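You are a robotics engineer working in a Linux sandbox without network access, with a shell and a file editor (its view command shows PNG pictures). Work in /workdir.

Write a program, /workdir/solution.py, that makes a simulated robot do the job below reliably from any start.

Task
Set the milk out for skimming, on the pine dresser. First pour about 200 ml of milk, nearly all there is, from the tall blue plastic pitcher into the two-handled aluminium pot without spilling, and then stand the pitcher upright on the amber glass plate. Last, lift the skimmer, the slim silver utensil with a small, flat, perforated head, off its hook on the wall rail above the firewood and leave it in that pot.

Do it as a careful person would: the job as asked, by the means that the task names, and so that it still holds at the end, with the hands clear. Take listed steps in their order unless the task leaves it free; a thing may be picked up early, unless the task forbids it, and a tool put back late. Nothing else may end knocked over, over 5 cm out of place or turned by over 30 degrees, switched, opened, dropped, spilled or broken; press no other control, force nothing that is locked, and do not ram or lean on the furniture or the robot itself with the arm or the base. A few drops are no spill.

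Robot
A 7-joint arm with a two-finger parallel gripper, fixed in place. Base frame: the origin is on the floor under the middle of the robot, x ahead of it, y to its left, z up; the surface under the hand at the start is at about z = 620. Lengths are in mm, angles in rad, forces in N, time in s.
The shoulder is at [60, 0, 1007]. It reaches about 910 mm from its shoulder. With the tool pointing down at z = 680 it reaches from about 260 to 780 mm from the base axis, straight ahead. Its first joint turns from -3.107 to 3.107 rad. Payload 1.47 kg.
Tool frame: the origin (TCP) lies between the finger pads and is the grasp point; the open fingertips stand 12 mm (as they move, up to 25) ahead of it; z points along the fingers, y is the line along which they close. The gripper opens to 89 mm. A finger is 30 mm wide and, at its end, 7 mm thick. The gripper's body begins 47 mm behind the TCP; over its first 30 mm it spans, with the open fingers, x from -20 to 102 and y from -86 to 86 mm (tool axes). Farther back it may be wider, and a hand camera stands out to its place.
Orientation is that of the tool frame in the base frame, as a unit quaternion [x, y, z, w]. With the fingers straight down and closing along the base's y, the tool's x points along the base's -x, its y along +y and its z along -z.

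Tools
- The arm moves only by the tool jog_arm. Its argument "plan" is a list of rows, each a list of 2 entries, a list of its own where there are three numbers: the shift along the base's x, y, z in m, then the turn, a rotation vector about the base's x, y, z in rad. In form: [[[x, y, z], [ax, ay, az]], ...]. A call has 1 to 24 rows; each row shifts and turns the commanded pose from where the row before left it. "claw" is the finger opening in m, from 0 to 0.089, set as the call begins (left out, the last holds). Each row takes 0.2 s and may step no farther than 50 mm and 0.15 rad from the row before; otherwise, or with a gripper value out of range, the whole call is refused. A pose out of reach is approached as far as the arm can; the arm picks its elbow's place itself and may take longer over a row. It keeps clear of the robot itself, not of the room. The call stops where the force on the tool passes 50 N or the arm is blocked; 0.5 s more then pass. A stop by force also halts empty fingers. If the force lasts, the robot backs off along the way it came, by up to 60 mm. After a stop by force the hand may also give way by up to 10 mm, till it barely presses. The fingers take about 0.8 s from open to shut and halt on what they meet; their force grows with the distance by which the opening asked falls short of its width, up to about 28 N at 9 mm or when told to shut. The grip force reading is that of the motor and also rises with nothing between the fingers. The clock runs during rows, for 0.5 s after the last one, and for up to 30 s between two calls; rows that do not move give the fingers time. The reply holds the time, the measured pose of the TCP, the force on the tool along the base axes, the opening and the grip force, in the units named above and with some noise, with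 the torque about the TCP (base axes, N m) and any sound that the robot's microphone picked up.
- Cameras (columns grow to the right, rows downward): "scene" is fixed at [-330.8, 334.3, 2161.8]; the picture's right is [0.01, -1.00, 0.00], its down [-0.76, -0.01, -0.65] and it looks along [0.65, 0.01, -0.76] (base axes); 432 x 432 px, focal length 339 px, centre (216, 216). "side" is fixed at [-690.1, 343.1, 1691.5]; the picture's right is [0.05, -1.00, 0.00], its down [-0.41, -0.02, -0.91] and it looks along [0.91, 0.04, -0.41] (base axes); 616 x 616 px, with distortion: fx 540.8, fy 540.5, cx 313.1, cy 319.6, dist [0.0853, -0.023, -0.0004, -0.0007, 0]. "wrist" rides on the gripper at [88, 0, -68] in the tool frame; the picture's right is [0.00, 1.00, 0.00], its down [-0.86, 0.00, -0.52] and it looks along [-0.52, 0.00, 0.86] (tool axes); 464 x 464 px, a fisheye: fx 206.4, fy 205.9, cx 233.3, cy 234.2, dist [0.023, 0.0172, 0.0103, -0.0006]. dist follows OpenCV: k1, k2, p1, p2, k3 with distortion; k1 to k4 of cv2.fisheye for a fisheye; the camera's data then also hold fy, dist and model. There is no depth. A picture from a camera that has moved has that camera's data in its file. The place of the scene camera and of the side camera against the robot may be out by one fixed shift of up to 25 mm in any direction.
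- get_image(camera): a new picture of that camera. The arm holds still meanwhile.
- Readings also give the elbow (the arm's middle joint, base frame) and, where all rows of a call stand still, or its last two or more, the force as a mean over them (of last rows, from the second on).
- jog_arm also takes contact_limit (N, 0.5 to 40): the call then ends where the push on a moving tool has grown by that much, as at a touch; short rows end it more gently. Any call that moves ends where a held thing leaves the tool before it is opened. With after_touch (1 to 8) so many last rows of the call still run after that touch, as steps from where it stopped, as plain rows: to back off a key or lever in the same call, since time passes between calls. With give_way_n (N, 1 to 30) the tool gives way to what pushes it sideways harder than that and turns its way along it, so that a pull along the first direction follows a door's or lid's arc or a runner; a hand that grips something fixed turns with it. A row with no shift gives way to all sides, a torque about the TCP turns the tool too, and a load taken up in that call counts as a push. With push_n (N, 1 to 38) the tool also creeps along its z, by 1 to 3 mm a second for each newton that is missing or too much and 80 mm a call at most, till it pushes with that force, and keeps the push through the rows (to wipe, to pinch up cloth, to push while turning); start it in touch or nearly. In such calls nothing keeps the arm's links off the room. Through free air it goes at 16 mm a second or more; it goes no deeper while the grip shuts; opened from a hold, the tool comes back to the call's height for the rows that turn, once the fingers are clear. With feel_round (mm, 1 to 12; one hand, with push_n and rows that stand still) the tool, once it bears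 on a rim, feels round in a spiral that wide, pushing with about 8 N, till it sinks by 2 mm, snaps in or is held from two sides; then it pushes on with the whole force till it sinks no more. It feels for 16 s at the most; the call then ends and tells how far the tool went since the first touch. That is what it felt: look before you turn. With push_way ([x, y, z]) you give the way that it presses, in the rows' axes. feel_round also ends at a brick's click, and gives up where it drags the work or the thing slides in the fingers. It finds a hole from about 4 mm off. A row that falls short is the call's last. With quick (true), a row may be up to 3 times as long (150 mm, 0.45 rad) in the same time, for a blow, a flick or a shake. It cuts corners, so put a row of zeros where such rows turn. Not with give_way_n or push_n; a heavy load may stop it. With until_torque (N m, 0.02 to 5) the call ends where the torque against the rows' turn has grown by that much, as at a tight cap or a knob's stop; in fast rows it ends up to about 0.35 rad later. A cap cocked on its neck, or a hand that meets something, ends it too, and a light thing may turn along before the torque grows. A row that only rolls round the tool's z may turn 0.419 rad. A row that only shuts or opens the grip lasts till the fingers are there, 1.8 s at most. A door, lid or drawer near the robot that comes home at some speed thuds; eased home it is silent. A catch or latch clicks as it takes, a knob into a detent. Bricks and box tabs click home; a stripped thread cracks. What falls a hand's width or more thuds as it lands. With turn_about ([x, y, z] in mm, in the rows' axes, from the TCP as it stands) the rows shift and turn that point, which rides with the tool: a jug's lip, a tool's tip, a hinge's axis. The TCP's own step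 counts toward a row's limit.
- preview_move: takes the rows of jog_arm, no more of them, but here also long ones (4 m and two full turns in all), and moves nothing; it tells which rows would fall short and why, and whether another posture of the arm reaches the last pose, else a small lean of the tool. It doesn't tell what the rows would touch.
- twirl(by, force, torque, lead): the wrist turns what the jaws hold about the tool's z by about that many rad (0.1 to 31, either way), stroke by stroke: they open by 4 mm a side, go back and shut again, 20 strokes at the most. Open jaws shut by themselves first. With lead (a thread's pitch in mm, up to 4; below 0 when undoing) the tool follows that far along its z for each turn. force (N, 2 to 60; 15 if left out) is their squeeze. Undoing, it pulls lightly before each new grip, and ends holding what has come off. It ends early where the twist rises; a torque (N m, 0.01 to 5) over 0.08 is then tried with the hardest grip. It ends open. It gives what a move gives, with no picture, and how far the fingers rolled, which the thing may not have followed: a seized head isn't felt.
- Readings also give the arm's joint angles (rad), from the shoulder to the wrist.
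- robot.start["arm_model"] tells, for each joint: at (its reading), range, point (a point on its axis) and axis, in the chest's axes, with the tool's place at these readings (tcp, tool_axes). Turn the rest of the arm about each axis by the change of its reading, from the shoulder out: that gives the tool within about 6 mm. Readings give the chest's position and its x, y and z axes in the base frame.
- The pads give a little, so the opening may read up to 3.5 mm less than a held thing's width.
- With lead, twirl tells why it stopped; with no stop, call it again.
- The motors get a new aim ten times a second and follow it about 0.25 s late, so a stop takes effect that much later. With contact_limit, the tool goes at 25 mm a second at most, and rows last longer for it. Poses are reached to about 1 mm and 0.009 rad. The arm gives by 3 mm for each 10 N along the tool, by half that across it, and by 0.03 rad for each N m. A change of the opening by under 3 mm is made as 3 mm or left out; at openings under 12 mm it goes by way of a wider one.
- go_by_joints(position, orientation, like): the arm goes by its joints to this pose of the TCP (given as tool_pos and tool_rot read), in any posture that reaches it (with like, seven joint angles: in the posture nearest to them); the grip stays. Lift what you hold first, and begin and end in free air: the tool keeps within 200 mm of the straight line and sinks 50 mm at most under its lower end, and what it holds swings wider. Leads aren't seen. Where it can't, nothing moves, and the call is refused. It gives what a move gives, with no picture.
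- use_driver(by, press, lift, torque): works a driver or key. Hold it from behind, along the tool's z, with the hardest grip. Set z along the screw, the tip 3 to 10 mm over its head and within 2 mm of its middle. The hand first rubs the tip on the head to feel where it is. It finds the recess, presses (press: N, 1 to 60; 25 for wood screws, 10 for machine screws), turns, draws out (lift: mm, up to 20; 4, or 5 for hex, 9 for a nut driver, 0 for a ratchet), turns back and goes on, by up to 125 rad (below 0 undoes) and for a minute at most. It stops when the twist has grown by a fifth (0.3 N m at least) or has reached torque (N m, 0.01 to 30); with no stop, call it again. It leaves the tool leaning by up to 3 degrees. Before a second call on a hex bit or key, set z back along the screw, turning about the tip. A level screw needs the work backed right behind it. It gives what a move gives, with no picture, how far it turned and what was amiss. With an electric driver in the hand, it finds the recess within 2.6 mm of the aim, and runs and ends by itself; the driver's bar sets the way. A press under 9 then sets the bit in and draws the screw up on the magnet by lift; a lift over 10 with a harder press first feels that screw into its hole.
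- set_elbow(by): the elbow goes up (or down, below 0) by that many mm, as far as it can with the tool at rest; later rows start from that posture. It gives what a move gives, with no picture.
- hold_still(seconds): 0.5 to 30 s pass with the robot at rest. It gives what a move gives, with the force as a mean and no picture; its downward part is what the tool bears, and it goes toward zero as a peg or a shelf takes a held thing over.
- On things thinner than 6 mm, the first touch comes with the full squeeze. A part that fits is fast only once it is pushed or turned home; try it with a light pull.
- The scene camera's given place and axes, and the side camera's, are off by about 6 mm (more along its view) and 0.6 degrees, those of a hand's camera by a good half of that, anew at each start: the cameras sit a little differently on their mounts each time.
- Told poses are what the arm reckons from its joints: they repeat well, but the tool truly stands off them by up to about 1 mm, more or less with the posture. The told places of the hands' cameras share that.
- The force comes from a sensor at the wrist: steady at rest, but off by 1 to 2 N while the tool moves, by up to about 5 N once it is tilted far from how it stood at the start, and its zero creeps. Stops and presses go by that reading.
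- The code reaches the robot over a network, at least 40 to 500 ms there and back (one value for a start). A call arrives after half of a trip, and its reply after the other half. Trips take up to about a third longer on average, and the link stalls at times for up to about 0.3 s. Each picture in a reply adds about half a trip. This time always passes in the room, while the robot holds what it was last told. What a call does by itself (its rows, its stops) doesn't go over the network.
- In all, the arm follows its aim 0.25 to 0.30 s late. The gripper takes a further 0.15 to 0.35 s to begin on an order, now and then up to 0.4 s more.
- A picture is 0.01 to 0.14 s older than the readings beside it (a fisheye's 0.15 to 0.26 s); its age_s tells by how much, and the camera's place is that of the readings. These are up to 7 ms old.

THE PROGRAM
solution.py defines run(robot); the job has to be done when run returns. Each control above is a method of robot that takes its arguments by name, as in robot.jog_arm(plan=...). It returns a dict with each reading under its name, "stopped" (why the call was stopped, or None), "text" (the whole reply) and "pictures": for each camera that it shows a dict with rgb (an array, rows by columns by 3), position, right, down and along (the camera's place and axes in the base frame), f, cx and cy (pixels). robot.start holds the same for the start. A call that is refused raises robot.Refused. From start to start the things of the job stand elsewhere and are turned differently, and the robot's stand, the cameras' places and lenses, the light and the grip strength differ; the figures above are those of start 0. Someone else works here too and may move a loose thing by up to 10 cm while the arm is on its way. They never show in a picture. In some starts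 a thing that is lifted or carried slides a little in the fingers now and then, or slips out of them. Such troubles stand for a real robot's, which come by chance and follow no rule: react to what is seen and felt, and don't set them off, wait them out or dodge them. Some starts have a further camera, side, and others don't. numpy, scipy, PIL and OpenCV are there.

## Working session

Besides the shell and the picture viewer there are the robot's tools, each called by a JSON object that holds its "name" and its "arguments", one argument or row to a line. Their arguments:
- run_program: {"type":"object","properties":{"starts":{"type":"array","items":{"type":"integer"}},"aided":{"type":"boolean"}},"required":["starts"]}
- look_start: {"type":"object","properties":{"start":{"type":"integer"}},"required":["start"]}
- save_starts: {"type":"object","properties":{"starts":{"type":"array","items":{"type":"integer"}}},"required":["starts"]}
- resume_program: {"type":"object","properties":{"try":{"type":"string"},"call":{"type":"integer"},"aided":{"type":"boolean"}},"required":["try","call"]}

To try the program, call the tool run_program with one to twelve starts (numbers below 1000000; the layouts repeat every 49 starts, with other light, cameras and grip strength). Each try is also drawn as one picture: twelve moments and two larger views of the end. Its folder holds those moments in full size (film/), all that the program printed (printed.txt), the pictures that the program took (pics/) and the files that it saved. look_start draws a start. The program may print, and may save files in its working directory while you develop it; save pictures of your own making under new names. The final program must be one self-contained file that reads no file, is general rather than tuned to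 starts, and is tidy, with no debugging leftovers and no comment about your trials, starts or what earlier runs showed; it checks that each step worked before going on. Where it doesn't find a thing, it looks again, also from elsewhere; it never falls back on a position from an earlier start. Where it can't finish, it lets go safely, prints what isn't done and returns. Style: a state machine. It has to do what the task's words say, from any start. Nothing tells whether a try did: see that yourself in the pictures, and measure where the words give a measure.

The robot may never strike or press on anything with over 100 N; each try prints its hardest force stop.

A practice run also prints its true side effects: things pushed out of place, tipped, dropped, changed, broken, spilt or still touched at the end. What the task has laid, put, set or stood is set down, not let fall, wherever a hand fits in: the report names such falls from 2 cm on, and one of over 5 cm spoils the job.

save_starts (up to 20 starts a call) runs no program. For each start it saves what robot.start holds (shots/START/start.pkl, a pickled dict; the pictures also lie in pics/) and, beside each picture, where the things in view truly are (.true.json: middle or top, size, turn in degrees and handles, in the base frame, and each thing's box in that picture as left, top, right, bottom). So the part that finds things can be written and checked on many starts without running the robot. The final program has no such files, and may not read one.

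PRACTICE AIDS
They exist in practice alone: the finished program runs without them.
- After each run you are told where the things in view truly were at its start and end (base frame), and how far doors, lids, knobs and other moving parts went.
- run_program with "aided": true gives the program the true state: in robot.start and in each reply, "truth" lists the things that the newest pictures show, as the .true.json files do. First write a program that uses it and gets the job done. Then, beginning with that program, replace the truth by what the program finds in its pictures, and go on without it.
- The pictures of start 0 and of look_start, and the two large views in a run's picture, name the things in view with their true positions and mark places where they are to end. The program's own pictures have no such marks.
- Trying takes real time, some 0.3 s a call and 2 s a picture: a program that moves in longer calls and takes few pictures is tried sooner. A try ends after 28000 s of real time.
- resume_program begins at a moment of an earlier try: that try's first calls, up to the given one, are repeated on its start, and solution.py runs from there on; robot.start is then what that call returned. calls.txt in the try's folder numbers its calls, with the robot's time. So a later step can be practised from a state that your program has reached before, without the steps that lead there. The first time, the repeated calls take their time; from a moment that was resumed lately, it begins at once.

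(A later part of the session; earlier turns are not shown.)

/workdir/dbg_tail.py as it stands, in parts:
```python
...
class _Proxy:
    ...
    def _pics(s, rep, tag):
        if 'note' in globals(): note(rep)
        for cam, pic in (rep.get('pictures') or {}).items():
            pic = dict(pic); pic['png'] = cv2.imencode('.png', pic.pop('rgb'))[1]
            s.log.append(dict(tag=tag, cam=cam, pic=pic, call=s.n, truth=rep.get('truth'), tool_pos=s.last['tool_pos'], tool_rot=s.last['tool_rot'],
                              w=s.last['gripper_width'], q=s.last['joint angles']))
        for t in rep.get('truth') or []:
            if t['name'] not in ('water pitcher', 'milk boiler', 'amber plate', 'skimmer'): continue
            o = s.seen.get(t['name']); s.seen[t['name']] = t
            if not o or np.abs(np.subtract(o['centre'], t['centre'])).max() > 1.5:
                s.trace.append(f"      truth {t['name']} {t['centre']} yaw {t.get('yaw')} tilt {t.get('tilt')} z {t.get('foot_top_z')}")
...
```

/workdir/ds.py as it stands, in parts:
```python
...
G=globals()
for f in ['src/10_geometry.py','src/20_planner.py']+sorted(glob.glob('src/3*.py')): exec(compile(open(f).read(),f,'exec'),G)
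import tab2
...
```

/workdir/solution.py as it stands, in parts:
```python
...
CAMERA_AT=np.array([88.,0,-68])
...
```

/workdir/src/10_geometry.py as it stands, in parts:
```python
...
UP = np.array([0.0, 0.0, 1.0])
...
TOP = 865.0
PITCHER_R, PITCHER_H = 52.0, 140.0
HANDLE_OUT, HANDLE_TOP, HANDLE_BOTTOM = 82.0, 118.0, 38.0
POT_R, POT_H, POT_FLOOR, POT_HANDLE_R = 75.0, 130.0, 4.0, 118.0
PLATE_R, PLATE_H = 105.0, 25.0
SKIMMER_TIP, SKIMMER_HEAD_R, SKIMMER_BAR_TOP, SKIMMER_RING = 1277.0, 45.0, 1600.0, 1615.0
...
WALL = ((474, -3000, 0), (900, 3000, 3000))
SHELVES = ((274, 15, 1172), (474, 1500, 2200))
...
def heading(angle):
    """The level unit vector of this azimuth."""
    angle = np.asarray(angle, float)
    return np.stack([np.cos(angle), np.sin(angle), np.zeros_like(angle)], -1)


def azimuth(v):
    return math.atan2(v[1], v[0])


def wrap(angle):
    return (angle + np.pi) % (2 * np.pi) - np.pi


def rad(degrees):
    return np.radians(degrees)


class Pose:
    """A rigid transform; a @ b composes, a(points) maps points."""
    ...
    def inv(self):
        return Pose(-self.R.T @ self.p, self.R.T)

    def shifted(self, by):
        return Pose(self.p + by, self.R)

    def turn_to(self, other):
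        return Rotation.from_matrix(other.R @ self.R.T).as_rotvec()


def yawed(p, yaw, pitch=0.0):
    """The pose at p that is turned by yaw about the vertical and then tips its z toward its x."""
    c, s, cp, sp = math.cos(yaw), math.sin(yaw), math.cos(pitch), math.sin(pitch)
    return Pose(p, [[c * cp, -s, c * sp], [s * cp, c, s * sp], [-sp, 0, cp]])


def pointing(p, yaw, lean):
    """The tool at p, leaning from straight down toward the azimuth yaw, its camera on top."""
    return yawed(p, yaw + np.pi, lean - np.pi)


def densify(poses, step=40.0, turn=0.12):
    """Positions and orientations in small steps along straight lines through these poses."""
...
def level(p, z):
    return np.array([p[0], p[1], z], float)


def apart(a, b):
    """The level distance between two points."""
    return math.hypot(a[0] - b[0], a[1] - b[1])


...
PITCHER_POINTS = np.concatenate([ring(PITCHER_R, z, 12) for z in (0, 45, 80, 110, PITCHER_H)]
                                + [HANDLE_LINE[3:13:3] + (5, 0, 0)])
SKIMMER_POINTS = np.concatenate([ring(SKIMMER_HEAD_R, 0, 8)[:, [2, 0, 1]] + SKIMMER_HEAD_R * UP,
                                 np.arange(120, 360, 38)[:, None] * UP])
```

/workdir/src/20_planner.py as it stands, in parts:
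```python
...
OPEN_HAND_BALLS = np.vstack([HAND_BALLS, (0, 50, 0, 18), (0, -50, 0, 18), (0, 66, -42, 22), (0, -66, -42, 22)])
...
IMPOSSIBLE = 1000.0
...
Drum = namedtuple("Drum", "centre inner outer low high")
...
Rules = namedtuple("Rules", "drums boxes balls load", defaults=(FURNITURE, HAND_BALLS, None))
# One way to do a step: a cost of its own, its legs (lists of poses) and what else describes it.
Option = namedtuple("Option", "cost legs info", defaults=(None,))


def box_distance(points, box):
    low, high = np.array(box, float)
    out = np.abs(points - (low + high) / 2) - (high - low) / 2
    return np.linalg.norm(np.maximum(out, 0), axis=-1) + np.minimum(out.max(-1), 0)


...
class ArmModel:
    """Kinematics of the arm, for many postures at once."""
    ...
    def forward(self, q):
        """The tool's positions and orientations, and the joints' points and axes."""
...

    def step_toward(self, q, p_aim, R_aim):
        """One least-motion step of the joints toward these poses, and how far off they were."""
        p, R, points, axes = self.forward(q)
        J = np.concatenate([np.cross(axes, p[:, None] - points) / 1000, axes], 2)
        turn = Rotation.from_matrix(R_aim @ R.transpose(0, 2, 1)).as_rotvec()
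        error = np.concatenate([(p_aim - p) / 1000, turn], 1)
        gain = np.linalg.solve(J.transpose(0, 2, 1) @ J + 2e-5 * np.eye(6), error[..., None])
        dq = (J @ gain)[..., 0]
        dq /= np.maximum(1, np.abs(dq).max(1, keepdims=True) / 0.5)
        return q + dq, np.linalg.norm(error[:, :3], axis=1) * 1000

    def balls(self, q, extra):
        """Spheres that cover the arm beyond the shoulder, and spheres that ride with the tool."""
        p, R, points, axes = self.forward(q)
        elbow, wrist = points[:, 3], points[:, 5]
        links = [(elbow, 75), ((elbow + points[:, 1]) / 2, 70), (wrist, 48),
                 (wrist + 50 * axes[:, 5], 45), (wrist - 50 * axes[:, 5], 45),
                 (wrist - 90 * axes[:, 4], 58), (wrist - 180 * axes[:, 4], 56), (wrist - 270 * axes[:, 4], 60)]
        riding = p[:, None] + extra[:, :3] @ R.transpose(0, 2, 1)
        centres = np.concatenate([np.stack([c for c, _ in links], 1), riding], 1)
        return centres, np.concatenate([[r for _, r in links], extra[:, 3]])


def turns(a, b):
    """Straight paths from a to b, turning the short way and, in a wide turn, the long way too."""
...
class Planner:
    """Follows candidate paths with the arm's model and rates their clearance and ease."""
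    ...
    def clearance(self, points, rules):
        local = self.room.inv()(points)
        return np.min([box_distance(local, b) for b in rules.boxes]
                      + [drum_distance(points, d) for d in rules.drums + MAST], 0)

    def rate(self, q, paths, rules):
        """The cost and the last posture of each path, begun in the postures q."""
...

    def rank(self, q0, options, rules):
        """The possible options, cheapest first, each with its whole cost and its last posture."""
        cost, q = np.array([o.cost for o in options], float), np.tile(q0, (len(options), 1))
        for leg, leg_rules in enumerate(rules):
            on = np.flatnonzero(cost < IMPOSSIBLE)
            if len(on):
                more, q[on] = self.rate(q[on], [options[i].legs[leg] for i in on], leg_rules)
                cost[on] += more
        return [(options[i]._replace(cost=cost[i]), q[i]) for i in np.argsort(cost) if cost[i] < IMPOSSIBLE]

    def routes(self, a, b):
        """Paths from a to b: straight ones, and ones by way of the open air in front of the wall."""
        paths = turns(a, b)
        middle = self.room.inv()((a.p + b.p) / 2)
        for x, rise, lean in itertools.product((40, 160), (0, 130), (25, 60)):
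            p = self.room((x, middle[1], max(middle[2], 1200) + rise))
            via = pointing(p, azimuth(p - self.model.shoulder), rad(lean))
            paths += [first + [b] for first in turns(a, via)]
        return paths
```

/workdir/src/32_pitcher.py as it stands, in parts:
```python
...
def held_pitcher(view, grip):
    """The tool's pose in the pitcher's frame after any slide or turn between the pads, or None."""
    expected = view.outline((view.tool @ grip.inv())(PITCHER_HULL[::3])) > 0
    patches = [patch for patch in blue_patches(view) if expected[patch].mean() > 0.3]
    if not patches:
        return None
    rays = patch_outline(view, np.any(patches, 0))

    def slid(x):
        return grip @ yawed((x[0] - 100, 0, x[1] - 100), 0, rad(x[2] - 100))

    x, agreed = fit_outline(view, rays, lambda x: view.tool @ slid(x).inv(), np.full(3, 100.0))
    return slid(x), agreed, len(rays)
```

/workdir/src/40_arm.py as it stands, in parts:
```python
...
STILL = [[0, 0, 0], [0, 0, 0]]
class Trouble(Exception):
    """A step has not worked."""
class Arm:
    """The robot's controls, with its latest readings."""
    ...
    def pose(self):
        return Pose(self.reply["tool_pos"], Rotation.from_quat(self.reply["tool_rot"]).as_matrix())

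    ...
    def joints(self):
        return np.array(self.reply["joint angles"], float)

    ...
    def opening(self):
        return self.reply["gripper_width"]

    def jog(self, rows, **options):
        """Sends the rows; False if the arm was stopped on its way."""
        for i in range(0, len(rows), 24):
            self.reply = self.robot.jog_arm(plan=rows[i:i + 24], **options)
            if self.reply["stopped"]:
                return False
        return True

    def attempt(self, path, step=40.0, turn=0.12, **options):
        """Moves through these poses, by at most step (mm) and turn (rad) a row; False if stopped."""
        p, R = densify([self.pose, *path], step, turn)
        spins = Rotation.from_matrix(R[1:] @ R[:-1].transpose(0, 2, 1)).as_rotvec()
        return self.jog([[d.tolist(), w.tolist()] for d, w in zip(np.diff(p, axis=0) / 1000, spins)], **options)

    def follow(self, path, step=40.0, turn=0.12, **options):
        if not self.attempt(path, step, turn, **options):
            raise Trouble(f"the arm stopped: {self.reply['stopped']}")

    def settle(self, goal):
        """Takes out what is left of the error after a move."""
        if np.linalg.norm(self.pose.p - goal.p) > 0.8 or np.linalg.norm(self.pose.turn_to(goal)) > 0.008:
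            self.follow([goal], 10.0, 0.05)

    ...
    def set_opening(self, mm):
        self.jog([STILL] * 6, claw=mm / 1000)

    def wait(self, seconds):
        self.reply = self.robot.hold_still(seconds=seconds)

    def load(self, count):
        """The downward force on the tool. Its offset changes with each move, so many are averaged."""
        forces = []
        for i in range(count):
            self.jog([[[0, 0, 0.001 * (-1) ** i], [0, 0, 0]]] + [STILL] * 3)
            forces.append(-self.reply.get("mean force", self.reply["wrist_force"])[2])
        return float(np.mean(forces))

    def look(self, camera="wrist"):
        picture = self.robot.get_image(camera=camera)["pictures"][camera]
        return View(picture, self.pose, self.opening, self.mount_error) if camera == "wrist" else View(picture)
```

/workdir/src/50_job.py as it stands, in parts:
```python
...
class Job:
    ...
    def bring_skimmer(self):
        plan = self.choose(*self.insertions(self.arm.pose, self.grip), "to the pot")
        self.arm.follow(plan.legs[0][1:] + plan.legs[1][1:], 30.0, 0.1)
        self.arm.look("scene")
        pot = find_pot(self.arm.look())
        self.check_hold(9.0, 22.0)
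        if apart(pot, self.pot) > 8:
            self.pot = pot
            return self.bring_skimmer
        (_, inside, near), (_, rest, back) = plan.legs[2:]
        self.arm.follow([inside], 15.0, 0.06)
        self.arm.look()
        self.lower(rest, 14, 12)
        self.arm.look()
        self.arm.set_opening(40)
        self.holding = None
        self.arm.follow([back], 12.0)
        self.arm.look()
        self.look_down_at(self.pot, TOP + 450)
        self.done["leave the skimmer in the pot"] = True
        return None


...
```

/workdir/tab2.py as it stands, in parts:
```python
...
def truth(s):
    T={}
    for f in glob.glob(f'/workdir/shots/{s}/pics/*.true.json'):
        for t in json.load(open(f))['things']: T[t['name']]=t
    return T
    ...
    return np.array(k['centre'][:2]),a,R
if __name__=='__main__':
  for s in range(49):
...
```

View /workdir/v/a.png

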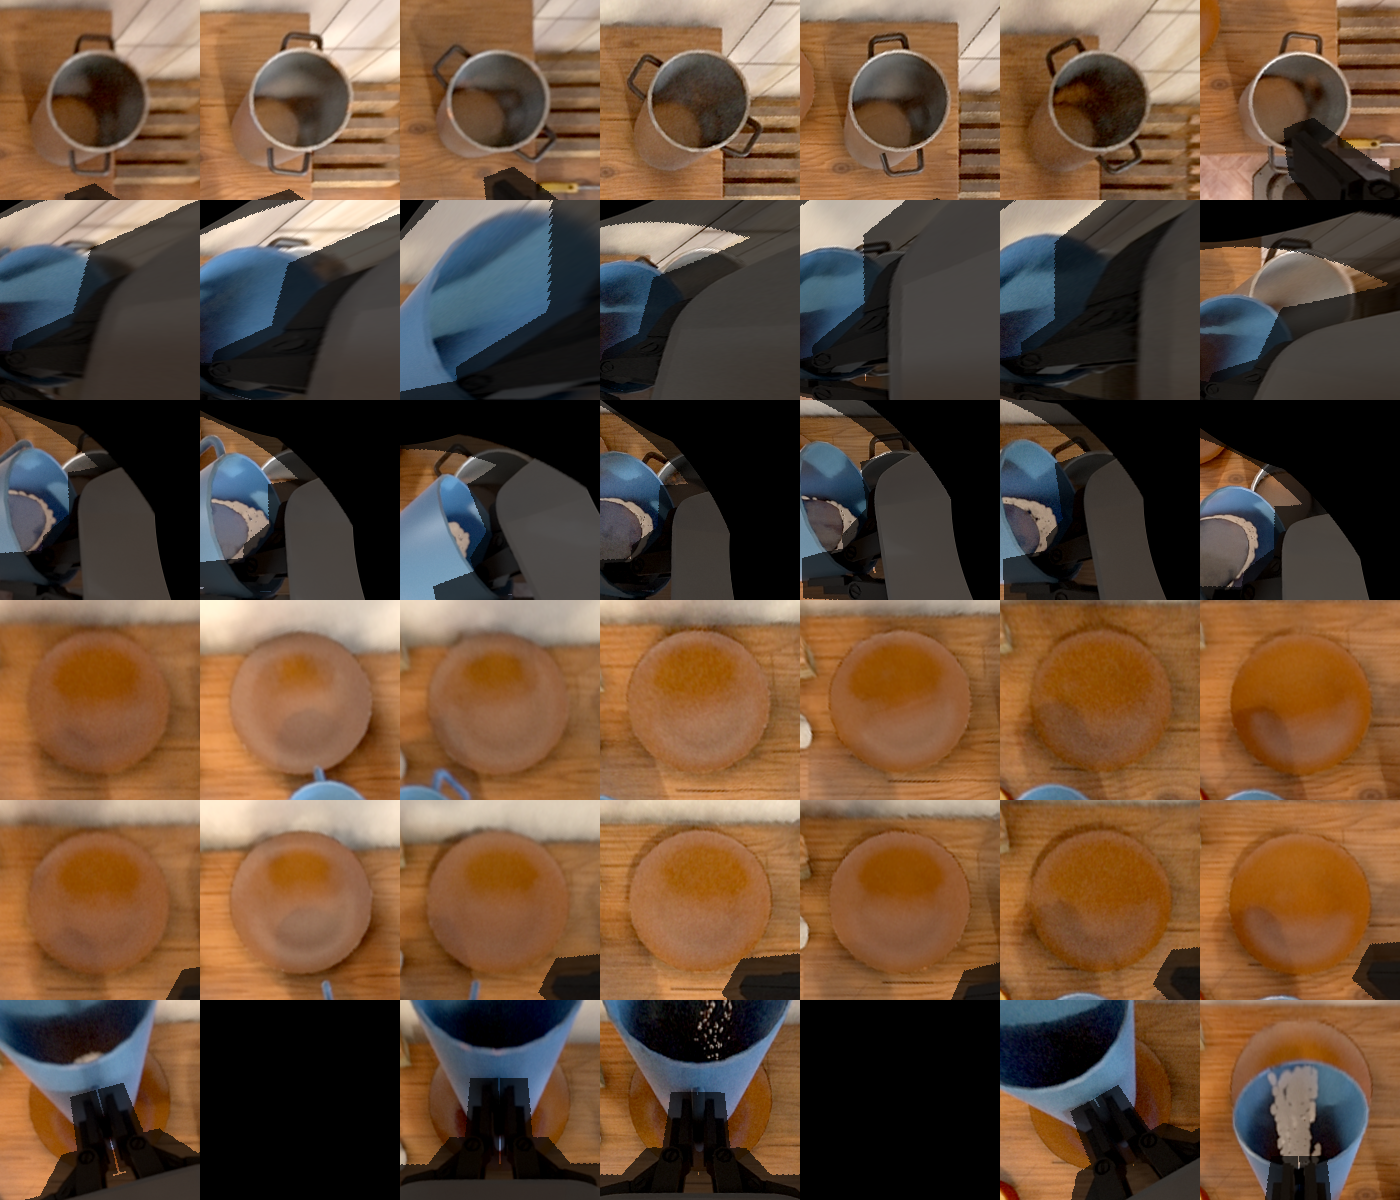

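```bash
cd /workdir && cp -r src src_old && python - <<'E'
s=open('src/20_planner.py').read()
s=s.replace('''# One way to do a step: a cost of its own, its legs (lists of poses) and what else describes it.
Option = namedtuple("Option", "cost legs info", defaults=(None,))
''','''# One way to do a step: a cost of its own, its legs (lists of poses), what else describes it, and the
# posture that the arm has to take for it first.
Option = namedtuple("Option", "cost legs info posture", defaults=(None, None))
# The ways to do a step, the rules of their legs, and a function that gives the step after an option.
Step = namedtuple("Step", "options rules sequel", defaults=(None,))
''')
s=s.replace('''    def step_toward(self, q, p_aim, R_aim):
        """One least-motion step of the joints toward these poses, and how far off they were."""
        p, R, points, axes = self.forward(q)
        J = np.concatenate([np.cross(axes, p[:, None] - points) / 1000, axes], 2)
''','''    def jacobian(self, q):
        p, R, points, axes = self.forward(q)
        return p, R, np.concatenate([np.cross(axes, p[:, None] - points) / 1000, axes], 2)

    def step_toward(self, q, p_aim, R_aim):
        """One least-motion step of the joints toward these poses, and how far off they were."""
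        p, R, J = self.jacobian(q)
''')
s=s.replace('''    def balls(self, q, extra):
''','''    def swivelled(self, q, by):
        """The posture that holds the tool as q does, with the elbow swung round by about this much."""
        q = q[None]
        for _ in range(6):
            p, R, J = self.jacobian(q)
            free = np.linalg.svd(J[0].T)[2][-1]
            q = q + by / 6 * free * np.sign(free[0])
            for _ in range(3):
                q, _ = self.step_toward(q, p, R)
        return q[0]

    def balls(self, q, extra):
''')
i=s.index("    def rank("); j=s.index("    def routes(")
s=s[:i]+'''    def rank(self, q0, step):
        """The possible options of a step, cheapest first, each with its whole cost and its last posture."""
        options = step.options
        cost = np.array([o.cost for o in options], float)
        q = np.array([q0 if o.posture is None else o.posture for o in options])
        for leg, rules in enumerate(step.rules):
            on = np.flatnonzero(cost < IMPOSSIBLE)
            if len(on):
                more, q[on] = self.rate(q[on], [options[i].legs[leg] for i in on], rules)
                cost[on] += more
        return [(options[i]._replace(cost=cost[i]), q[i]) for i in np.argsort(cost) if cost[i] < IMPOSSIBLE]

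    def best(self, q0, step):
        """The cheapest option of a step with the step after it counted in, or None."""
        best, tried = None, set()
        for option, q in self.rank(q0, step):
            if not step.sequel:
                return option
            if best and (best.cost < option.cost + 4 or len(tried) > 12) or len(tried) > 50:
                break
            if id(option.info) not in tried:
                tried.add(id(option.info))
                following = self.best(q, step.sequel(option))
                if following and (not best or option.cost + following.cost < best.cost):
                    best = option._replace(cost=option.cost + following.cost)
        return best

'''+s[j:]
open('src/20_planner.py','w').write(s)

s=open('src/40_arm.py').read()
s=s.replace('''        return self.jog([[d.tolist(), w.tolist()] for d, w in zip(np.diff(p, axis=0) / 1000, spins)], **options)
''','''        return self.jog([[d.tolist(), w.tolist()] for d, w in zip(np.diff(p, axis=0) / 1000, spins)], **options)

    def is_at(self, pose, mm, angle):
        return np.linalg.norm(self.pose.p - pose.p) < mm and np.linalg.norm(self.pose.turn_to(pose)) < angle
''')
s=s.replace('''            raise Trouble(f"the arm stopped: {self.reply['stopped']}")
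''','''            raise Trouble(f"the arm was stopped: {self.reply['stopped']}")
        if not self.is_at(path[-1], 12.0, 0.06):
            raise Trouble("the arm fell short of its goal")
''')
s=s.replace("if np.linalg.norm(self.pose.p - goal.p) > 0.8 or np.linalg.norm(self.pose.turn_to(goal)) > 0.008:","if not self.is_at(goal, 0.8, 0.008):")
s=s.replace('''            self.jog([[[0, 0, 0.001 * (-1) ** i], [0, 0, 0]]] + [STILL] * 3)
''','''            if not self.jog([[[0, 0, 0.001 * (-1) ** i], [0, 0, 0]]] + [STILL] * 3):
                raise Trouble(f"the weighing was stopped: {self.reply['stopped']}")
''')
i=s.index("    def look(")
s=s[:i]+'''    def shot(self):
        """A picture of the wrist camera with the arm at rest, the tool's pose and the opening."""
        self.wait(0.5)
        return self.robot.get_image(camera="wrist")["pictures"]["wrist"], self.pose, self.opening

    def look(self):
        return View(*self.shot(), self.mount_error)

    def fixed_views(self):
        return [View(self.robot.get_image(camera=name)["pictures"][name])
                for name in self.robot.start["pictures"] if name != "wrist"]
'''
open('src/40_arm.py','w').write(s)
E
cat > src/50_ways.py <<'E'


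# ---------------------------------------------------------------- grips and ways

RIM_DEPTH, HANDLE_HOLD, CARRY_HEIGHT, HOVER = 28.0, 93.0, 40.0, 65.0
# By tilt (degrees): how far the lip stays short of the pot's middle, and how high over its rim.
LIP_PATH = np.array([(0, 140, 50), (30, 108, 55), (45, 78, 57), (60, 32, 57), (75, 27, 47), (90, 22, 33),
                     (110, 15, 33)], float)
# The ring's way off its hook: out from the wall, up, and the skimmer's swing (degrees).
UNHOOK_PATH = ((0, 7, 3), (12, 10.5, 10), (15.5, 13.5, 13), (18.5, 17.5, 14), (20.5, 22, 14), (24, 25, 14),
               (34, 30, 13), (55, 30, 8))


def rim_grip(around, side, lean):
    """The tool in the pitcher's frame, pinching its wall from above."""
    radius = PITCHER_R - 3.5 - 4.0 * abs(lean)
    return pointing(radius * heading(around) + (PITCHER_H - RIM_DEPTH) * UP, around + side * np.pi / 2, lean)


def handle_grip(lean):
    """The tool in the pitcher's frame, pinching the upright bar of its handle."""
    return pointing((HANDLE_OUT + 2, 0, HANDLE_HOLD), np.pi, lean)


def backed(pose, by):
    return pose.shifted(-by * pose.R[:, 2])


class Pour(namedtuple("Pour", "aim way lip extra")):
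    """Tipping the pitcher toward the azimuth way, over the place lip of its rim, into a pot at aim."""

    def pitcher(self, tilt):
        short, over = (np.interp(tilt, LIP_PATH[:, 0], LIP_PATH[:, k]) for k in (1, 2))
        lip = level(self.aim, TOP + POT_H + over + self.extra * np.clip(tilt / 90, 0, 1)) - short * heading(self.way)
        return yawed(lip, self.way, rad(tilt)) @ yawed((-PITCHER_R, 0, -PITCHER_H), -self.lip)

    def path(self, grip, first, last, every=5.0):
        tilts = np.linspace(first, last, math.ceil(abs(last - first) / every) + 1)
        return [self.pitcher(t) @ grip for t in tilts]


def leaning_skimmer(pot, way, lean, spin):
    """The skimmer's poses over the pot, in it, and on its floor with the bar leaning on the rim toward way."""
    turned = yawed((0, 0, 0), way, lean) @ yawed((0, 0, 0), spin) @ Pose(-SKIMMER_HEAD_R * UP)
    face = abs(turned.R[2, 0])
    height = POT_FLOOR + SKIMMER_HEAD_R * math.sqrt(1 - face ** 2) + 4 * face
    out = POT_R - 2 - 9 / math.cos(lean) - (POT_H - height) * math.tan(lean)
    return [turned.shifted(level(pot, TOP + height + up) + r * heading(way))
            for r, up in ((min(out, 5), POT_H + 30), (min(out, 5), 40), (out, 14), (out, 0))]


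class Kitchen:
    """Where things are known to be, and the ways to do each step of the job among them."""

    def __init__(self, model, room):
        self.model, self.planner = model, Planner(model, room)
        self.pitcher = self.pot = self.plate = self.skimmer = None
        self.postures = []

    @property
    def room(self):
        return self.planner.room

    @property
    def ready(self):
        """A pose in the open air over the dresser's corner."""
        return pointing(self.room((30, 80, 1220)), self.toward(30), rad(30))

    def toward(self, degrees):
        """The azimuth that lies this far to the left of the way to the wall."""
        return azimuth(self.room.R[:, 0]) + rad(degrees)

    def rules(self, pitcher=None, **others):
        """Keeping clear of the things on the dresser, among them a pitcher in this pose."""
        drums = []
        if self.pot is not None:
            drums += [Drum(self.pot, POT_R - 4, POT_R, TOP, TOP + POT_H),
                      Drum(self.pot, POT_R, POT_HANDLE_R, TOP + 95, TOP + POT_H - 6)]
        if self.plate is not None:
            drums.append(Drum(self.plate, -100, PLATE_R + 4, TOP, TOP + PLATE_H))
        if pitcher is not None:
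            foot = pitcher.p[2]
            drums += [Drum(pitcher.p, -100, PITCHER_R, foot, foot + PITCHER_H),
                      Drum(pitcher((70, 0, 0)), -100, 20, foot + HANDLE_BOTTOM, foot + HANDLE_TOP + 5)]
        return Rules(drums, **others)

    def carrying(self, grip):
        return self.rules(load=grip.inv()(PITCHER_POINTS))

    def afresh(self, step):
        """A step from the ready pose, with the choice of the arm's posture there."""
        return step._replace(options=[o._replace(posture=q) for q in self.postures for o in step.options])

    def travels(self, start, goals, load=None):
        """To one of these poses, the first ones being preferred."""
        options = [Option(0.3 * i, [path]) for i, goal in enumerate(goals) for path in self.planner.routes(start, goal)]
        return Step(options, [self.rules(self.pitcher, balls=OPEN_HAND_BALLS, load=load)])

    def rim_grips(self, start, sequel):
        """To take the pitcher by its rim; sequel(start, grip) is what has to be done with it."""
        options = []
        for around, side, lean in itertools.product(range(45, 316, 15), (1, -1), (0, 12, -12, 22, -22)):
            grip = rim_grip(rad(around), side, rad(lean))
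            goal = self.pitcher @ grip
            options += [Option((lean / 10) ** 2, [path, [path[-1], goal, goal.shifted(CARRY_HEIGHT * UP)]], grip)
                        for path in turns(start, goal.shifted((HOVER + 5) * UP))]
        return Step(options, [self.rules(self.pitcher, balls=OPEN_HAND_BALLS), self.rules()],
                    lambda option: sequel(option.legs[1][-1], option.info))

    def pours(self, start, grip):
        around = azimuth(grip.p)
        side = np.sign(grip.R[:, 0] @ heading(around + np.pi / 2))
        options = []
        for gap, way, (aside, extra) in itertools.product((120, 145, 105, 170), range(-135, -14, 15),
                                                          ((0, 0), (18, 0), (0, 20), (18, 20))):
            lip = around - side * rad(gap)
            if abs(wrap(lip)) > rad(50):
                pour = Pour(self.pot - aside * self.room.R[:, 0], self.toward(way), lip, extra)
                tipping = pour.path(grip, 0, 90, 15.0)
                options += [Option(0.06 * (aside + extra), [path, tipping], pour) for path in turns(start, tipping[0])]
        return Step(options, [self.carrying(grip)] * 2)

    def righted(self, start, grip):
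        """The tool's pose that holds the pitcher upright where it is, at carrying height."""
        pitcher = start @ grip.inv()
        return yawed(level(pitcher.p, TOP + CARRY_HEIGHT), azimuth(pitcher.R[:, 0])) @ grip

    def set_downs(self, start, grip, for_handle=True):
        """To stand the pitcher on the open dresser: close by, or so that it can go on by its handle."""
        here, bare, places = self.righted(start, grip), self.rules(), []
        held = here @ grip.inv()
        yaws = [self.toward(180 + turn) for turn in (-10, 10, 30, 50)] if for_handle else [azimuth(held.R[:, 0])]
        for x, y, yaw in itertools.product(range(70, 221, 25), range(70, 461, 26), yaws):
            pitcher = yawed(self.room((x, y, TOP)), yaw)
            free = min(apart(pitcher.p, self.pot) - POT_HANDLE_R, apart(pitcher.p, self.plate) - PLATE_R) - PITCHER_R
            reach = apart((pitcher @ grip).p, self.model.shoulder)
            if free > 5:
                places.append(((max(0, 40 - free) / 15) ** 2 + (max(0, reach - 590) / 40) ** 2
                               + apart(pitcher.p, held.p) / (200 if for_handle else 30), pitcher))
        crowding = sum(self.planner.crowding([pitcher @ hold for _, pitcher in places], bare)
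                       for hold in [grip] + [handle_grip(rad(48))] * for_handle)
        options = []
        for i in np.argsort(crowding + [cost for cost, _ in places])[:40]:
            cost, pitcher = places[i]
            goal = pitcher @ grip
            for rise in (0, 70):
                over, there = goal.shifted((CARRY_HEIGHT + rise) * UP), here.shifted(level(pitcher.p - held.p, rise))
                options += [Option(cost + rise / 15, [[start, here], [here, *way], [over, goal, backed(goal, HOVER + 5)]],
                                   pitcher)
                            for way in turns(there, over) + turns(here.shifted(rise * UP), over)]
        sequel = (lambda option: self.afresh(self.handle_grips(self.ready, option.info))) if for_handle else None
        return Step(options, [bare, self.carrying(grip), bare], sequel)

    def handle_grips(self, start, pitcher):
        """To take the pitcher by its handle: only a hand that lies that flat fits under the shelf."""
        options = []
        for lean in (48, 40, 32, 58, 68):
            grip = handle_grip(rad(lean))
            goal = pitcher @ grip
            near, lifted = backed(goal, HOVER), level(goal.p, TOP + CARRY_HEIGHT + HANDLE_HOLD)
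            options += [Option(abs(lean - 48) / 20, [path + [near], [near, goal, Pose(lifted, goal.R)]], grip)
                        for path in turns(start, backed(near, 30).shifted(70 * UP))]
        return Step(options, [self.rules(pitcher), self.rules()], lambda option: self.stands(option.legs[1][-1], option.info))

    def stands(self, start, grip):
        """To stand the pitcher on the plate."""
        here, options = self.righted(start, grip), []
        for turn, short in itertools.product(range(-15, 61, 15), (0, 6)):
            goal = yawed(level(self.plate, TOP + PLATE_FLOOR) - short * self.room.R[:, 0], self.toward(180 + turn)) @ grip
            over = goal.shifted((CARRY_HEIGHT - PLATE_FLOOR) * UP)
            options.append(Option(short / 4, [[start, here], [here, over], [over, goal, backed(goal, 60).shifted(5 * UP)]]))
        return Step(options, [self.rules(), self.carrying(grip), self.rules()])

    def unhooking(self, grip):
        ring_at = self.skimmer((0, 0, SKIMMER_RING - SKIMMER_TIP))
        return [Pose(ring_at, self.skimmer.R) @ yawed((-out, 0, up), 0, rad(swing))
                @ Pose((0, 0, SKIMMER_TIP - SKIMMER_RING)) @ grip for out, up, swing in UNHOOK_PATH]

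    def skimmer_grips(self, start):
        """To take the skimmer by its bar, off its hook; the pads may turn it a little as they shut."""
        options = []
        for height, lean, turn in itertools.product(range(270, 149, -12), range(80, 121, 8), (0, -10, -18)):
            grip = pointing((0, 0, height), 0, rad(lean)) @ Pose((0, 0, -8))
            twisted = yawed((0, 0, 0), rad(turn)) @ grip
            goal = self.skimmer @ twisted
            cost = ((270 - height) / 50) ** 2 + ((lean - 80) / 20) ** 2 + (turn / 14) ** 2
            options.append(Option(cost, [[start, backed(goal, 70)], [backed(goal, 70), goal, *self.unhooking(twisted)]],
                                  (grip, twisted)))
        return Step(options, [Rules([], balls=OPEN_HAND_BALLS), Rules([], (WALL, SHELVES))],
                    lambda option: self.insertions(self.off_the_rail(option.legs[1][-1]), option.info[0]))

    def off_the_rail(self, pose):
        return pose.shifted(-70 * self.room.R[:, 0] - 30 * UP)

    def insertions(self, start, grip):
        """To lean the skimmer in the pot."""
        bare = self.rules(self.pitcher)
        loaded = bare._replace(load=grip.inv()(SKIMMER_POINTS))
        costs, paths, options = [], [], []
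        for facing, spin, lean in itertools.product(range(-30, 121, 15), range(-135, 181, 45), (42, 34, 27, 20)):
            costs.append((42 - lean) / 14 + 1.5 * abs(math.sin(rad(spin))))
            paths.append([p @ grip for p in leaning_skimmer(self.pot, self.toward(facing - spin), rad(lean), rad(spin))])
        crowding = sum(self.planner.crowding([path[k] for path in paths], rules)
                       for k, rules in ((0, loaded), (2, loaded), (3, bare)))
        for i in np.argsort(crowding + costs)[:50]:
            above, inside, near, rest = paths[i]
            turned = Rotation.from_rotvec(start.turn_to(above) / 2).as_matrix() @ start.R
            vias = [[Pose(self.room((x, -150, (start.p[2] + above.p[2]) / 2 + 20)), turned)] for x in (60, 170)]
            options += [Option(costs[i], [[start, *via, above.shifted(20 * UP), above], [above, inside, near],
                                          [near, rest, backed(rest, 55).shifted(10 * UP)]], rest @ grip.inv())
                        for via in vias + [[]]]
        return Step(options, [loaded, loaded, bare])
E
git --version >/dev/null 2>&1; rm src/50_job.py
cat > src/60_job.py <<'E'


# ---------------------------------------------------------------- the job

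MILK_ML, NEWTON_PER_ML = 200.0, 0.0101
WEIGH_TILT, FIRST_TILT, LAST_TILT = 55.0, 81.0, 98.0
# About how much milk (ml) stays in the pitcher at a tilt (degrees).
TILTS, MILK_KEPT = np.array([(70, 215), (75, 160), (80, 105), (84, 58), (87, 33), (90, 18), (LAST_TILT, 0)], float).T
POUR, STAND, SKIMMER = "pour the milk", "stand the pitcher on the plate", "leave the skimmer in the pot"
MAX_TROUBLES, MAX_STATES = 10, 90


class Job:
    """A state machine: each state is a method that does one step, checks it and names the next."""

    def __init__(self, robot):
        self.robot, self.arm, self.model = robot, Arm(robot), ArmModel(robot.start)
        self.home = Arm(robot)
        self.kitchen = Kitchen(self.model, Pose())
        self.holding = self.grip = self.pouring = None
        self.poured, self.tilt = 0.0, FIRST_TILT
        self.to_do = [POUR, STAND, SKIMMER]

    def run(self):
        state, troubles = self.look_around, 0
        for count in itertools.count():
            try:
                state = state()
            except (Trouble, self.robot.Refused) as trouble:
                print(f"{state.__name__}: {trouble}")
                troubles += 1
                state = None if state == self.give_up else self.recover
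            if not state:
                break
            if troubles > MAX_TROUBLES or count > MAX_STATES:
                state = self.give_up
        print("not done: " + "; ".join(self.to_do) if self.to_do else f"done, with about {self.poured:.0f} ml poured")

    # ---- moving

    def plan(self, ways, what):
        """The best way to do a step; ways(pose) gives the step from that pose of the tool.

        An empty hand goes by way of the ready pose if the step is easier from another posture.
        """
        kitchen = self.kitchen
        best = kitchen.planner.best(self.arm.joints, ways(self.arm.pose))
        if not self.holding and (not best or best.cost > 10):
            other = kitchen.planner.best(self.arm.joints, kitchen.afresh(ways(kitchen.ready)))
            if other and (not best or other.cost + 3 < best.cost):
                self.take_posture(other.posture)
                return other
        if not best:
            raise Trouble(f"no clear way {what}")
        return best

    def take_posture(self, joints):
        kitchen = self.kitchen
        goals = [pointing(kitchen.ready.p, kitchen.toward(turn), rad(30)) for turn in (30, -30, 90)]
        way = kitchen.planner.best(self.arm.joints, kitchen.travels(self.arm.pose, goals))
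        if not way:
            raise Trouble("no clear way into the open")
        self.arm.follow(way.legs[0][1:])
        self.arm.take_posture(kitchen.ready, joints)

    def look_from(self, goals, what):
        """A picture from one of these poses of the empty hand."""
        self.arm.follow(self.plan(lambda start: self.kitchen.travels(start, goals), what).legs[0][1:], claw=0.089)
        return self.arm.look()

    def look_down_at(self, place, height):
        """A picture from above this place, as nearly as the shelves allow."""
        room, goals = self.kitchen.room, []
        spot = room(np.minimum(room.inv()(level(place, height)), (180, np.inf, np.inf)))
        for turn, lean in itertools.product((0, -35, 35, -70), (32, 45)):
            pose = pointing((0, 0, 0), azimuth(spot - self.model.shoulder) + rad(turn), rad(lean))
            goals.append(pose.shifted(spot - pose(CAMERA_AT)))
        return self.look_from(goals, "to look from above")

    def lower(self, goal, early, beyond):
        """Lowers the load to the pose goal and on till it touches; returns how high over goal that was."""
        self.arm.follow([goal.shifted(early * UP)], 12.0, 0.06)
        self.arm.attempt([goal.shifted(-beyond * UP)], 2.5, contact_limit=2.5)
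        self.check_hold()
        return self.arm.pose.p[2] - goal.p[2]

    # ---- holding

    def grasp(self, thing, grip, goal):
        self.arm.follow([goal], 10.0, contact_limit=6)
        self.arm.settle(goal)
        self.arm.set_opening(0)
        self.holding, self.grip = thing, grip
        self.check_hold()

    def holds(self):
        return 9.0 < self.arm.opening < 24.0 if self.holding == "skimmer" else 1.5 < self.arm.opening < 15.0

    def check_hold(self):
        if not self.holds():
            raise Trouble(f"the {self.holding} is not in the fingers, they stand {self.arm.opening:.1f} mm apart")

    def release(self, away):
        self.arm.set_opening(40)
        self.holding = None
        self.arm.follow([away], 12.0)

    def has_slid(self, view):
        """Whether the pitcher has moved in the fingers; the grip is then taken as it is seen."""
        self.check_hold()
        seen = held_pitcher(view, self.grip)
        if seen is None:
            raise Trouble("the pitcher is not seen in the fingers")
        shift = np.linalg.norm(seen.inv()(PITCHER_POINTS) - self.grip.inv()(PITCHER_POINTS), axis=1).max()
        if shift < 14:
            return False
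        print(f"the pitcher has slid in the fingers by up to {shift:.0f} mm")
        self.grip = seen
        return True

    def carry(self, path):
        """Takes the pitcher along the path in short stretches; the last picture, or None once it has slid."""
        p, R = densify([self.arm.pose, *path], 20.0, 0.12)
        for stretch in np.array_split(np.arange(1, len(p)), math.ceil((len(p) - 1) / 4)):
            self.arm.follow([Pose(p[k], R[k]) for k in stretch], 22.0, 0.13)
            view = self.arm.look()
            if self.has_slid(view):
                return None
        return view

    # ---- states: getting to know the place

    def look_around(self):
        """Calibrates the wrist camera on the fingers and finds the dresser, the shelves and the rail."""
        kitchen, start = self.kitchen, self.robot.start["pictures"]
        shots, fixed = [(start["wrist"], self.home.pose, self.home.opening)], [View(start[k]) for k in start if k != "wrist"]
        for turn in (50, 0, 100, -50):
            ways = [Option(0, [path]) for path in turns(self.arm.pose, pointing(self.home.pose.p, rad(turn), rad(35)))]
            way = kitchen.planner.best(self.arm.joints, Step(ways, [Rules([], ())]))
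            if way:
                self.arm.follow(way.legs[0][1:], claw=0.089)
                shots.append(self.arm.shot())
                self.arm.mount_error = find_mount_error(shots)
                room = find_room(fixed, [View(*shot, self.arm.mount_error) for shot in shots])
                if room:
                    kitchen.planner.room = room
                    _, q = kitchen.planner.rank(self.arm.joints, kitchen.travels(self.arm.pose, [kitchen.ready]))[0]
                    kitchen.postures = [self.model.swivelled(q, by) for by in (0.0, 0.8, 1.5)]
                    return self.survey
        print("the dresser is not found")
        return None

    def survey(self):
        """Finds the pitcher, the pot and the plate, and goes on with the first step that is not done."""
        kitchen, views = self.kitchen, []
        for x, y in ((10, 260), (90, 130), (40, 420), (110, 300)):
            goals = [pointing(kitchen.room((x, y, 1200)), kitchen.toward(turn), rad(lean))
                     for turn, lean in ((20, 32), (45, 32), (70, 32), (0, 32), (45, 45))]
            views.append(self.look_from(goals, "to look at the dresser"))
            if len(views) < 2:
                continue
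            kitchen.planner.room = refine_room(views, kitchen.room)
            pitcher = find_pitcher(views[::-1], kitchen.room)
            pot, plate = find_pot(views, kitchen.room, pitcher), find_plate(views, kitchen.room, pitcher)
            missing = [name for name, at in (("upright pitcher", pitcher), ("pot", pot), ("plate", plate)) if at is None]
            if not missing:
                kitchen.pitcher, kitchen.pot, kitchen.plate = pitcher, pot, plate
                return self.take_by_rim if POUR in self.to_do else self.check_pitcher
        raise Trouble("not found: " + ", ".join(missing))

    def sight_pitcher(self):
        """Finds the pitcher and its handle from above."""
        kitchen = self.kitchen
        for _ in range(3):
            view = self.look_down_at(kitchen.pitcher.p, TOP + 390)
            pitcher = find_pitcher([view], kitchen.room)
            if pitcher is None:
                break
            moved, kitchen.pitcher = apart(pitcher.p, kitchen.pitcher.p), pitcher
            if moved < 30:
                return
        raise Trouble("the pitcher is not seen standing")

    def pitcher_in_place(self):
        seen = find_pitcher([self.arm.look()], self.kitchen.room)
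        if seen and apart(seen.p, self.kitchen.pitcher.p) < 8:
            return True
        print("the pitcher is not where it was")
        self.arm.follow([backed(self.arm.pose, 40)], 15.0)
        self.kitchen.pitcher = seen or self.kitchen.pitcher
        return False

    # ---- states: the milk

    def take_by_rim(self):
        kitchen = self.kitchen
        self.sight_pitcher()
        sequel = kitchen.pours if POUR in self.to_do else kitchen.set_downs
        plan = self.plan(lambda start: kitchen.rim_grips(start, sequel), "to take the pitcher by its rim")
        self.arm.follow(plan.legs[0][1:], claw=0.05)
        if not self.pitcher_in_place():
            return self.take_by_rim
        _, goal, lifted = plan.legs[1]
        self.grasp("pitcher", plan.info, goal)
        if not self.carry([lifted]) or POUR not in self.to_do:
            return self.set_aside
        return self.bring_to_pot

    def tip(self, first, last):
        self.arm.follow(self.pouring.path(self.grip, first, last, 4.0)[1:], 20.0, 0.08)

    def bring_to_pot(self):
        plan = self.plan(lambda start: self.kitchen.pours(start, self.grip), "to pour")
        self.pouring, views = plan.info, []
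        if not self.carry(plan.legs[0][1:]):
            return self.set_aside
        for before, tilt in itertools.pairwise((0, 20, 35, 45, WEIGH_TILT)):
            self.tip(before, tilt)
            views.append(self.arm.look())
            if self.has_slid(views[-1]):
                self.tip(tilt, 0)
                return self.set_aside
        if not pot_in_place(views, self.kitchen.pot, self.grip):
            self.tip(WEIGH_TILT, 0)
            raise Trouble("the pot is not seen where it was")
        return self.pour

    def pour(self):
        """Pours in portions and weighs what has gone after each."""
        full = self.arm.load(30) + self.poured * NEWTON_PER_ML
        while POUR in self.to_do and not self.has_slid(self.arm.look()):
            self.tip(WEIGH_TILT, 64)
            self.arm.follow(self.pouring.path(self.grip, 64, self.tilt, 0.6)[1:], 20.0, 0.03)
            self.arm.wait(4.0)
            self.tip(self.tilt, WEIGH_TILT)
            self.poured = (full - self.arm.load(24)) / NEWTON_PER_ML
            print(f"tilt {self.tilt:.1f}: {self.poured:.0f} ml")
            if self.poured > MILK_ML - 12 or self.tilt >= LAST_TILT:
                self.to_do.remove(POUR)
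            keep = np.interp(self.tilt, TILTS, MILK_KEPT) - (MILK_ML - self.poured)
            self.tilt = np.interp(keep, MILK_KEPT[::-1], TILTS[::-1])
        self.tip(WEIGH_TILT, 0)
        self.has_slid(self.arm.look())
        return self.set_aside

    # ---- states: the pitcher

    def set_aside(self, to_look=False):
        """Stands the pitcher on the open dresser for a new grip."""
        kitchen, for_handle = self.kitchen, POUR not in self.to_do and not to_look
        plan = self.plan(lambda start: kitchen.set_downs(start, self.grip, for_handle), "to set the pitcher down")
        if not self.carry(plan.legs[0][1:] + plan.legs[1][1:]):
            return self.recover if to_look else self.set_aside
        _, goal, away = plan.legs[2]
        if self.lower(goal, 15, 14) > 12:
            self.arm.follow([goal.shifted(CARRY_HEIGHT * UP)], 10.0)
            raise Trouble("the pitcher has met something on its way down")
        self.release(away)
        kitchen.pitcher = plan.info
        return self.survey if to_look else self.take_by_handle if for_handle else self.take_by_rim

    def take_by_handle(self):
        kitchen = self.kitchen
        self.sight_pitcher()
        try:
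            plan = self.plan(lambda start: kitchen.handle_grips(start, kitchen.pitcher), "to the handle")
        except Trouble:
            return self.take_by_rim
        self.arm.follow(plan.legs[0][1:], claw=0.045)
        if not self.pitcher_in_place():
            return self.take_by_handle
        self.grasp("pitcher", plan.info, plan.legs[1][1])
        return self.stand_on_plate

    def stand_on_plate(self):
        kitchen = self.kitchen
        plan = self.plan(lambda start: kitchen.stands(start, self.grip), "to the plate")
        view = self.carry(plan.legs[0][1:]) and self.carry(plan.legs[1][1:])
        if not view:
            return self.stand_on_plate
        if not plate_in_place(view, kitchen.plate, self.grip):
            raise Trouble("the plate is not seen where it was")
        over, goal, away = plan.legs[2]
        if self.lower(goal, 20, 12) > 9:
            self.arm.follow([over], 10.0)
            raise Trouble("the pitcher has not come down on the plate's floor")
        self.release(away)
        kitchen.pitcher = goal @ self.grip.inv()
        self.arm.follow([away.shifted(-70 * kitchen.room.R[:, 0] + 15 * UP)], 25.0)
        return self.survey

    def check_pitcher(self):
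        if apart(self.kitchen.pitcher.p, self.kitchen.plate) > 25:
            self.to_do = [STAND, SKIMMER]
            return self.take_by_handle
        self.to_do = [SKIMMER]
        return self.take_skimmer

    # ---- states: the skimmer

    def take_skimmer(self):
        kitchen = self.kitchen
        goals = [pointing(kitchen.room((x, y, z)), kitchen.toward(turn), rad(lean)) for x, y, z, turn, lean in
                 ((170, -470, 1440, -10, 100), (170, -470, 1440, -10, 80), (130, -420, 1420, -20, 95))]
        kitchen.skimmer = find_skimmer(self.look_from(goals, "to look at the rail"), kitchen.room)
        plan = self.plan(kitchen.skimmer_grips, "to take the skimmer")
        near, goal, *off_hook = plan.legs[1]
        self.arm.follow([near])
        self.arm.look()
        self.arm.follow([backed(goal, 20)], 12.0, claw=0.05)
        self.arm.look()
        self.grasp("skimmer", plan.info[0], goal)
        self.arm.look()
        self.arm.follow(off_hook, 6.0, 0.04, contact_limit=6)
        self.arm.follow([kitchen.off_the_rail(self.arm.pose)], 20.0)
        self.arm.look()
        self.check_hold()
        return self.bring_skimmer

    def bring_skimmer(self):
        kitchen = self.kitchen
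        plan = self.plan(lambda start: kitchen.insertions(start, self.grip), "to the pot")
        for pose in plan.legs[0][1:-2] + plan.legs[0][-1:]:
            self.arm.follow(plan.legs[0][-2:] if pose is plan.legs[0][-1] else [pose], 30.0, 0.1)
            view = self.arm.look()
            self.check_hold()
        self.arm.fixed_views()
        pot = find_pot([view], kitchen.room, kitchen.pitcher)
        if apart(pot, kitchen.pot) > 8:
            kitchen.pot = pot
            return self.bring_skimmer
        (_, inside, _), (_, rest, away) = plan.legs[1:]
        self.arm.follow([inside], 15.0, 0.06, contact_limit=4)
        print("skimmer down", self.lower(rest, 25, 12))
        self.arm.look()
        self.release(away)
        self.look_down_at(kitchen.pot, TOP + 450)
        self.to_do.remove(SKIMMER)
        return None

    # ---- states: when a step has not worked

    def recover(self):
        """Sets down what is held, or backs away if the fingers are empty, and looks at everything again."""
        if self.holding and self.holds():
            return self.set_aside(to_look=True) if self.holding == "pitcher" else self.bring_skimmer
        self.holding = None
        self.arm.attempt([backed(self.arm.pose, HOVER)], 12.0, contact_limit=8)
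        return self.survey

    def give_up(self):
        return None


def run(robot):
    Job(robot).run()
E
sed -i 's/^PLATE_R, PLATE_H = 105.0, 25.0/PLATE_R, PLATE_H, PLATE_FLOOR = 105.0, 25.0, 5.0/' src/10_geometry.py
python - <<'E'
s=open('/workdir/src/20_planner.py').read()
s=s.replace('''        return np.min([box_distance(local, b) for b in rules.boxes]
''','''        return np.min([box_distance(local, b) for b in rules.boxes]
''')
open('/workdir/src/20_planner.py','w').write(s)
s=open('/workdir/src/32_pitcher.py').read()
s=s.replace("    return slid(x), agreed, len(rays)","    return slid(x) if agreed > 0.5 else None")
open('/workdir/src/32_pitcher.py','w').write(s)
E
cat > aided_vision.py <<'E'

# ---- practice only: the true state in place of vision
TRUTH={}
def note(reply):
    for t in reply.get('truth') or []: TRUTH[t['name']]=t
def find_room(*a):
    k=TRUTH['skimmer']; return yawed((*k['centre'][:2],0),rad(k['yaw']+90))@Pose((-402,520,0))
def refine_room(views,room): return room
def find_pitcher(*a):
    t=TRUTH['water pitcher']; h=rad(t['yaw'])
    return yawed(level(t['centre'],t['foot_top_z'][0])-17*heading(h),h) if t.get('tilt',0)<8 else None
def find_pot(*a): return level(TRUTH['milk boiler']['centre'],TOP)
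def find_plate(*a): return level(TRUTH['amber plate']['centre'],TOP)
def pot_in_place(v,pot,g): return apart(pot,find_pot())<12
def plate_in_place(v,p,g): return apart(p,find_plate())<12
def find_skimmer(*a):
    t=TRUTH['skimmer']; return yawed(level(t['centre'],SKIMMER_TIP),rad(t['yaw']+90))
E
cat > build.sh <<'E'
#!/bin/bash
# build.sh aided | debug | final
cd /workdir
case $1 in
 aided) cat src/[123]*.py aided_vision.py src/[456]*.py dbg_tail.py > solution.py;;
 debug) cat src/*.py dbg_tail.py > solution.py;;
 final) cat src/*.py > solution.py;;
esac
python -c "import ast;ast.parse(open('/workdir/solution.py').read())" && wc -l solution.py
E
cat > mock.py <<'E'
"""Kinematic stand-in for the robot: checks the planning on the saved layouts."""
import sys,time,io,contextlib,glob
G=globals()
for f in sorted(glob.glob('src/[123]*.py'))+['aided_vision.py']+sorted(glob.glob('src/[456]*.py')): exec(compile(open(f).read(),f,'exec'),G)
import tab2
from mont import load
np.set_printoptions(precision=2,suppress=True,linewidth=170)
class View:
    def __init__(s,*a): pass
find_mount_error=lambda s:np.zeros(3)
held_pitcher=lambda v,g:g
held_skimmer=lambda v,g:g
class Mock:
    class Refused(Exception): pass
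    def __init__(s,n):
        s.start=load(n); s.start['truth']=list(tab2.truth(n).values()); s.m=ArmModel(s.start); s.q=np.array(s.m.at)[None]; s.w=89; s.calls=0; s.pics=0; s.F=0
        TRUTH.clear(); note(s.start)
    def rep(s,**k):
        p,R,_,_=s.m.forward(s.q); s.calls+=1
        return {'tool_pos':p[0],'tool_rot':Rotation.from_matrix(R[0]).as_quat(),'joint angles':s.q[0],'gripper_width':s.w,'stopped':None,'wrist_force':[0,0,s.F],**k}
    def jog_arm(s,plan,claw=None,**k):
        if claw is not None: s.w=claw*1000 or 10
        p,R,_,_=s.m.forward(s.q)
        for d,w in plan:
            assert np.linalg.norm(d)<=.05 and np.linalg.norm(w)<=.15
            for _ in range(3):
                p=p+np.array(d)*1000/3; R=Rotation.from_rotvec(np.array(w)/3).as_matrix()@R
                for _ in range(2): s.q,off=s.m.step_toward(s.q,p,R)
        return s.rep()
    def go_by_joints(s,like,**k): s.out.append(f'[J{np.abs(s.q-like).max():.1f}]'); s.q=np.array([like]); return s.rep()
    def hold_still(s,seconds):
        if seconds>1: s.F+=2
        return s.rep()
    def get_image(s,camera): s.pics+=1; return {'pictures':{camera:None}}
class J(Job):
    def __init__(s,r): Job.__init__(s,r); s.out=r.out=[]
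    def plan(s,ways,what):
        try: c=Job.plan(s,ways,what)
        except Trouble as e: s.out.append('FAIL '+str(e)); raise
        if 'look' not in what or c.cost>3: s.out.append(f'{what.split()[-1][:4]} {c.cost:.0f}'+(f' L{np.degrees(np.arccos(c.info.R[2,2])):.0f}' if what=='to the pot' else ''))
        return c
    def release(s,away):
        if s.holding=='pitcher':
            p=s.arm.pose@s.grip.inv(); TRUTH['water pitcher']=dict(centre=p((17,0,70)),yaw=np.degrees(azimuth(p.R[:,0])),foot_top_z=[TOP,0])
        Job.release(s,away)
    def recover(s): return None
if __name__=='__main__':
  for n in [int(x) for x in sys.argv[1:]] or range(49):
    t0=time.time(); r=Mock(n); j=J(r); o=io.StringIO()
    with contextlib.redirect_stdout(o): j.run()
    print(n,' '.join(j.out),f'{time.time()-t0:.0f}s',r.pics,o.getvalue()[-120:] if j.to_do else '',flush=True)
E
export OMP_NUM_THREADS=1; (python mock.py 17 2 0 12 > m1.txt 2>&1 &) ; python mock.py 35 48 1 27 > m2.txt 2>&1; sleep 8; cat m1.txt m2.txt
```

```text
17 abov 7 [J0.8] rim 5 pour 1 down 20 hand 16 plat 8 [J1.0] skim 42 pot 9 L34 20s 36 
2 rim 8 pour 2 down 3 [J1.5] hand 2 plat 0 skim 54 pot 13 L34 25s 36 
0 rim 6 pour 1 down 14 hand 14 plat 8 [J1.3] skim 50 pot 16 L34 19s 38 
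12 rim 6 pour 1 down 11 hand 10 plat 5 skim 45 pot 9 L34 16s 40 
35 dres 3 rim 5 pour 1 down 16 abov 4 [J0.9] hand 15 plat 5 [J0.9] skim 42 pot 9 L34 19s 38 
48 rim 5 pour 1 down 19 abov 4 [J0.9] hand 19 plat 9 [J0.8] skim 43 pot 9 L34 20s 39 
1 rim 8 pour 2 down 5 [J1.1] hand 3 plat 1 skim 21 pot 1 L34 23s 38 
27 dres 3 FAIL no clear way to take the pitcher by its rim 11s 4 ay to take the pitcher by its rim
not done: pour the milk; stand the pitcher on the plate; leave the skimmer in the pot
```

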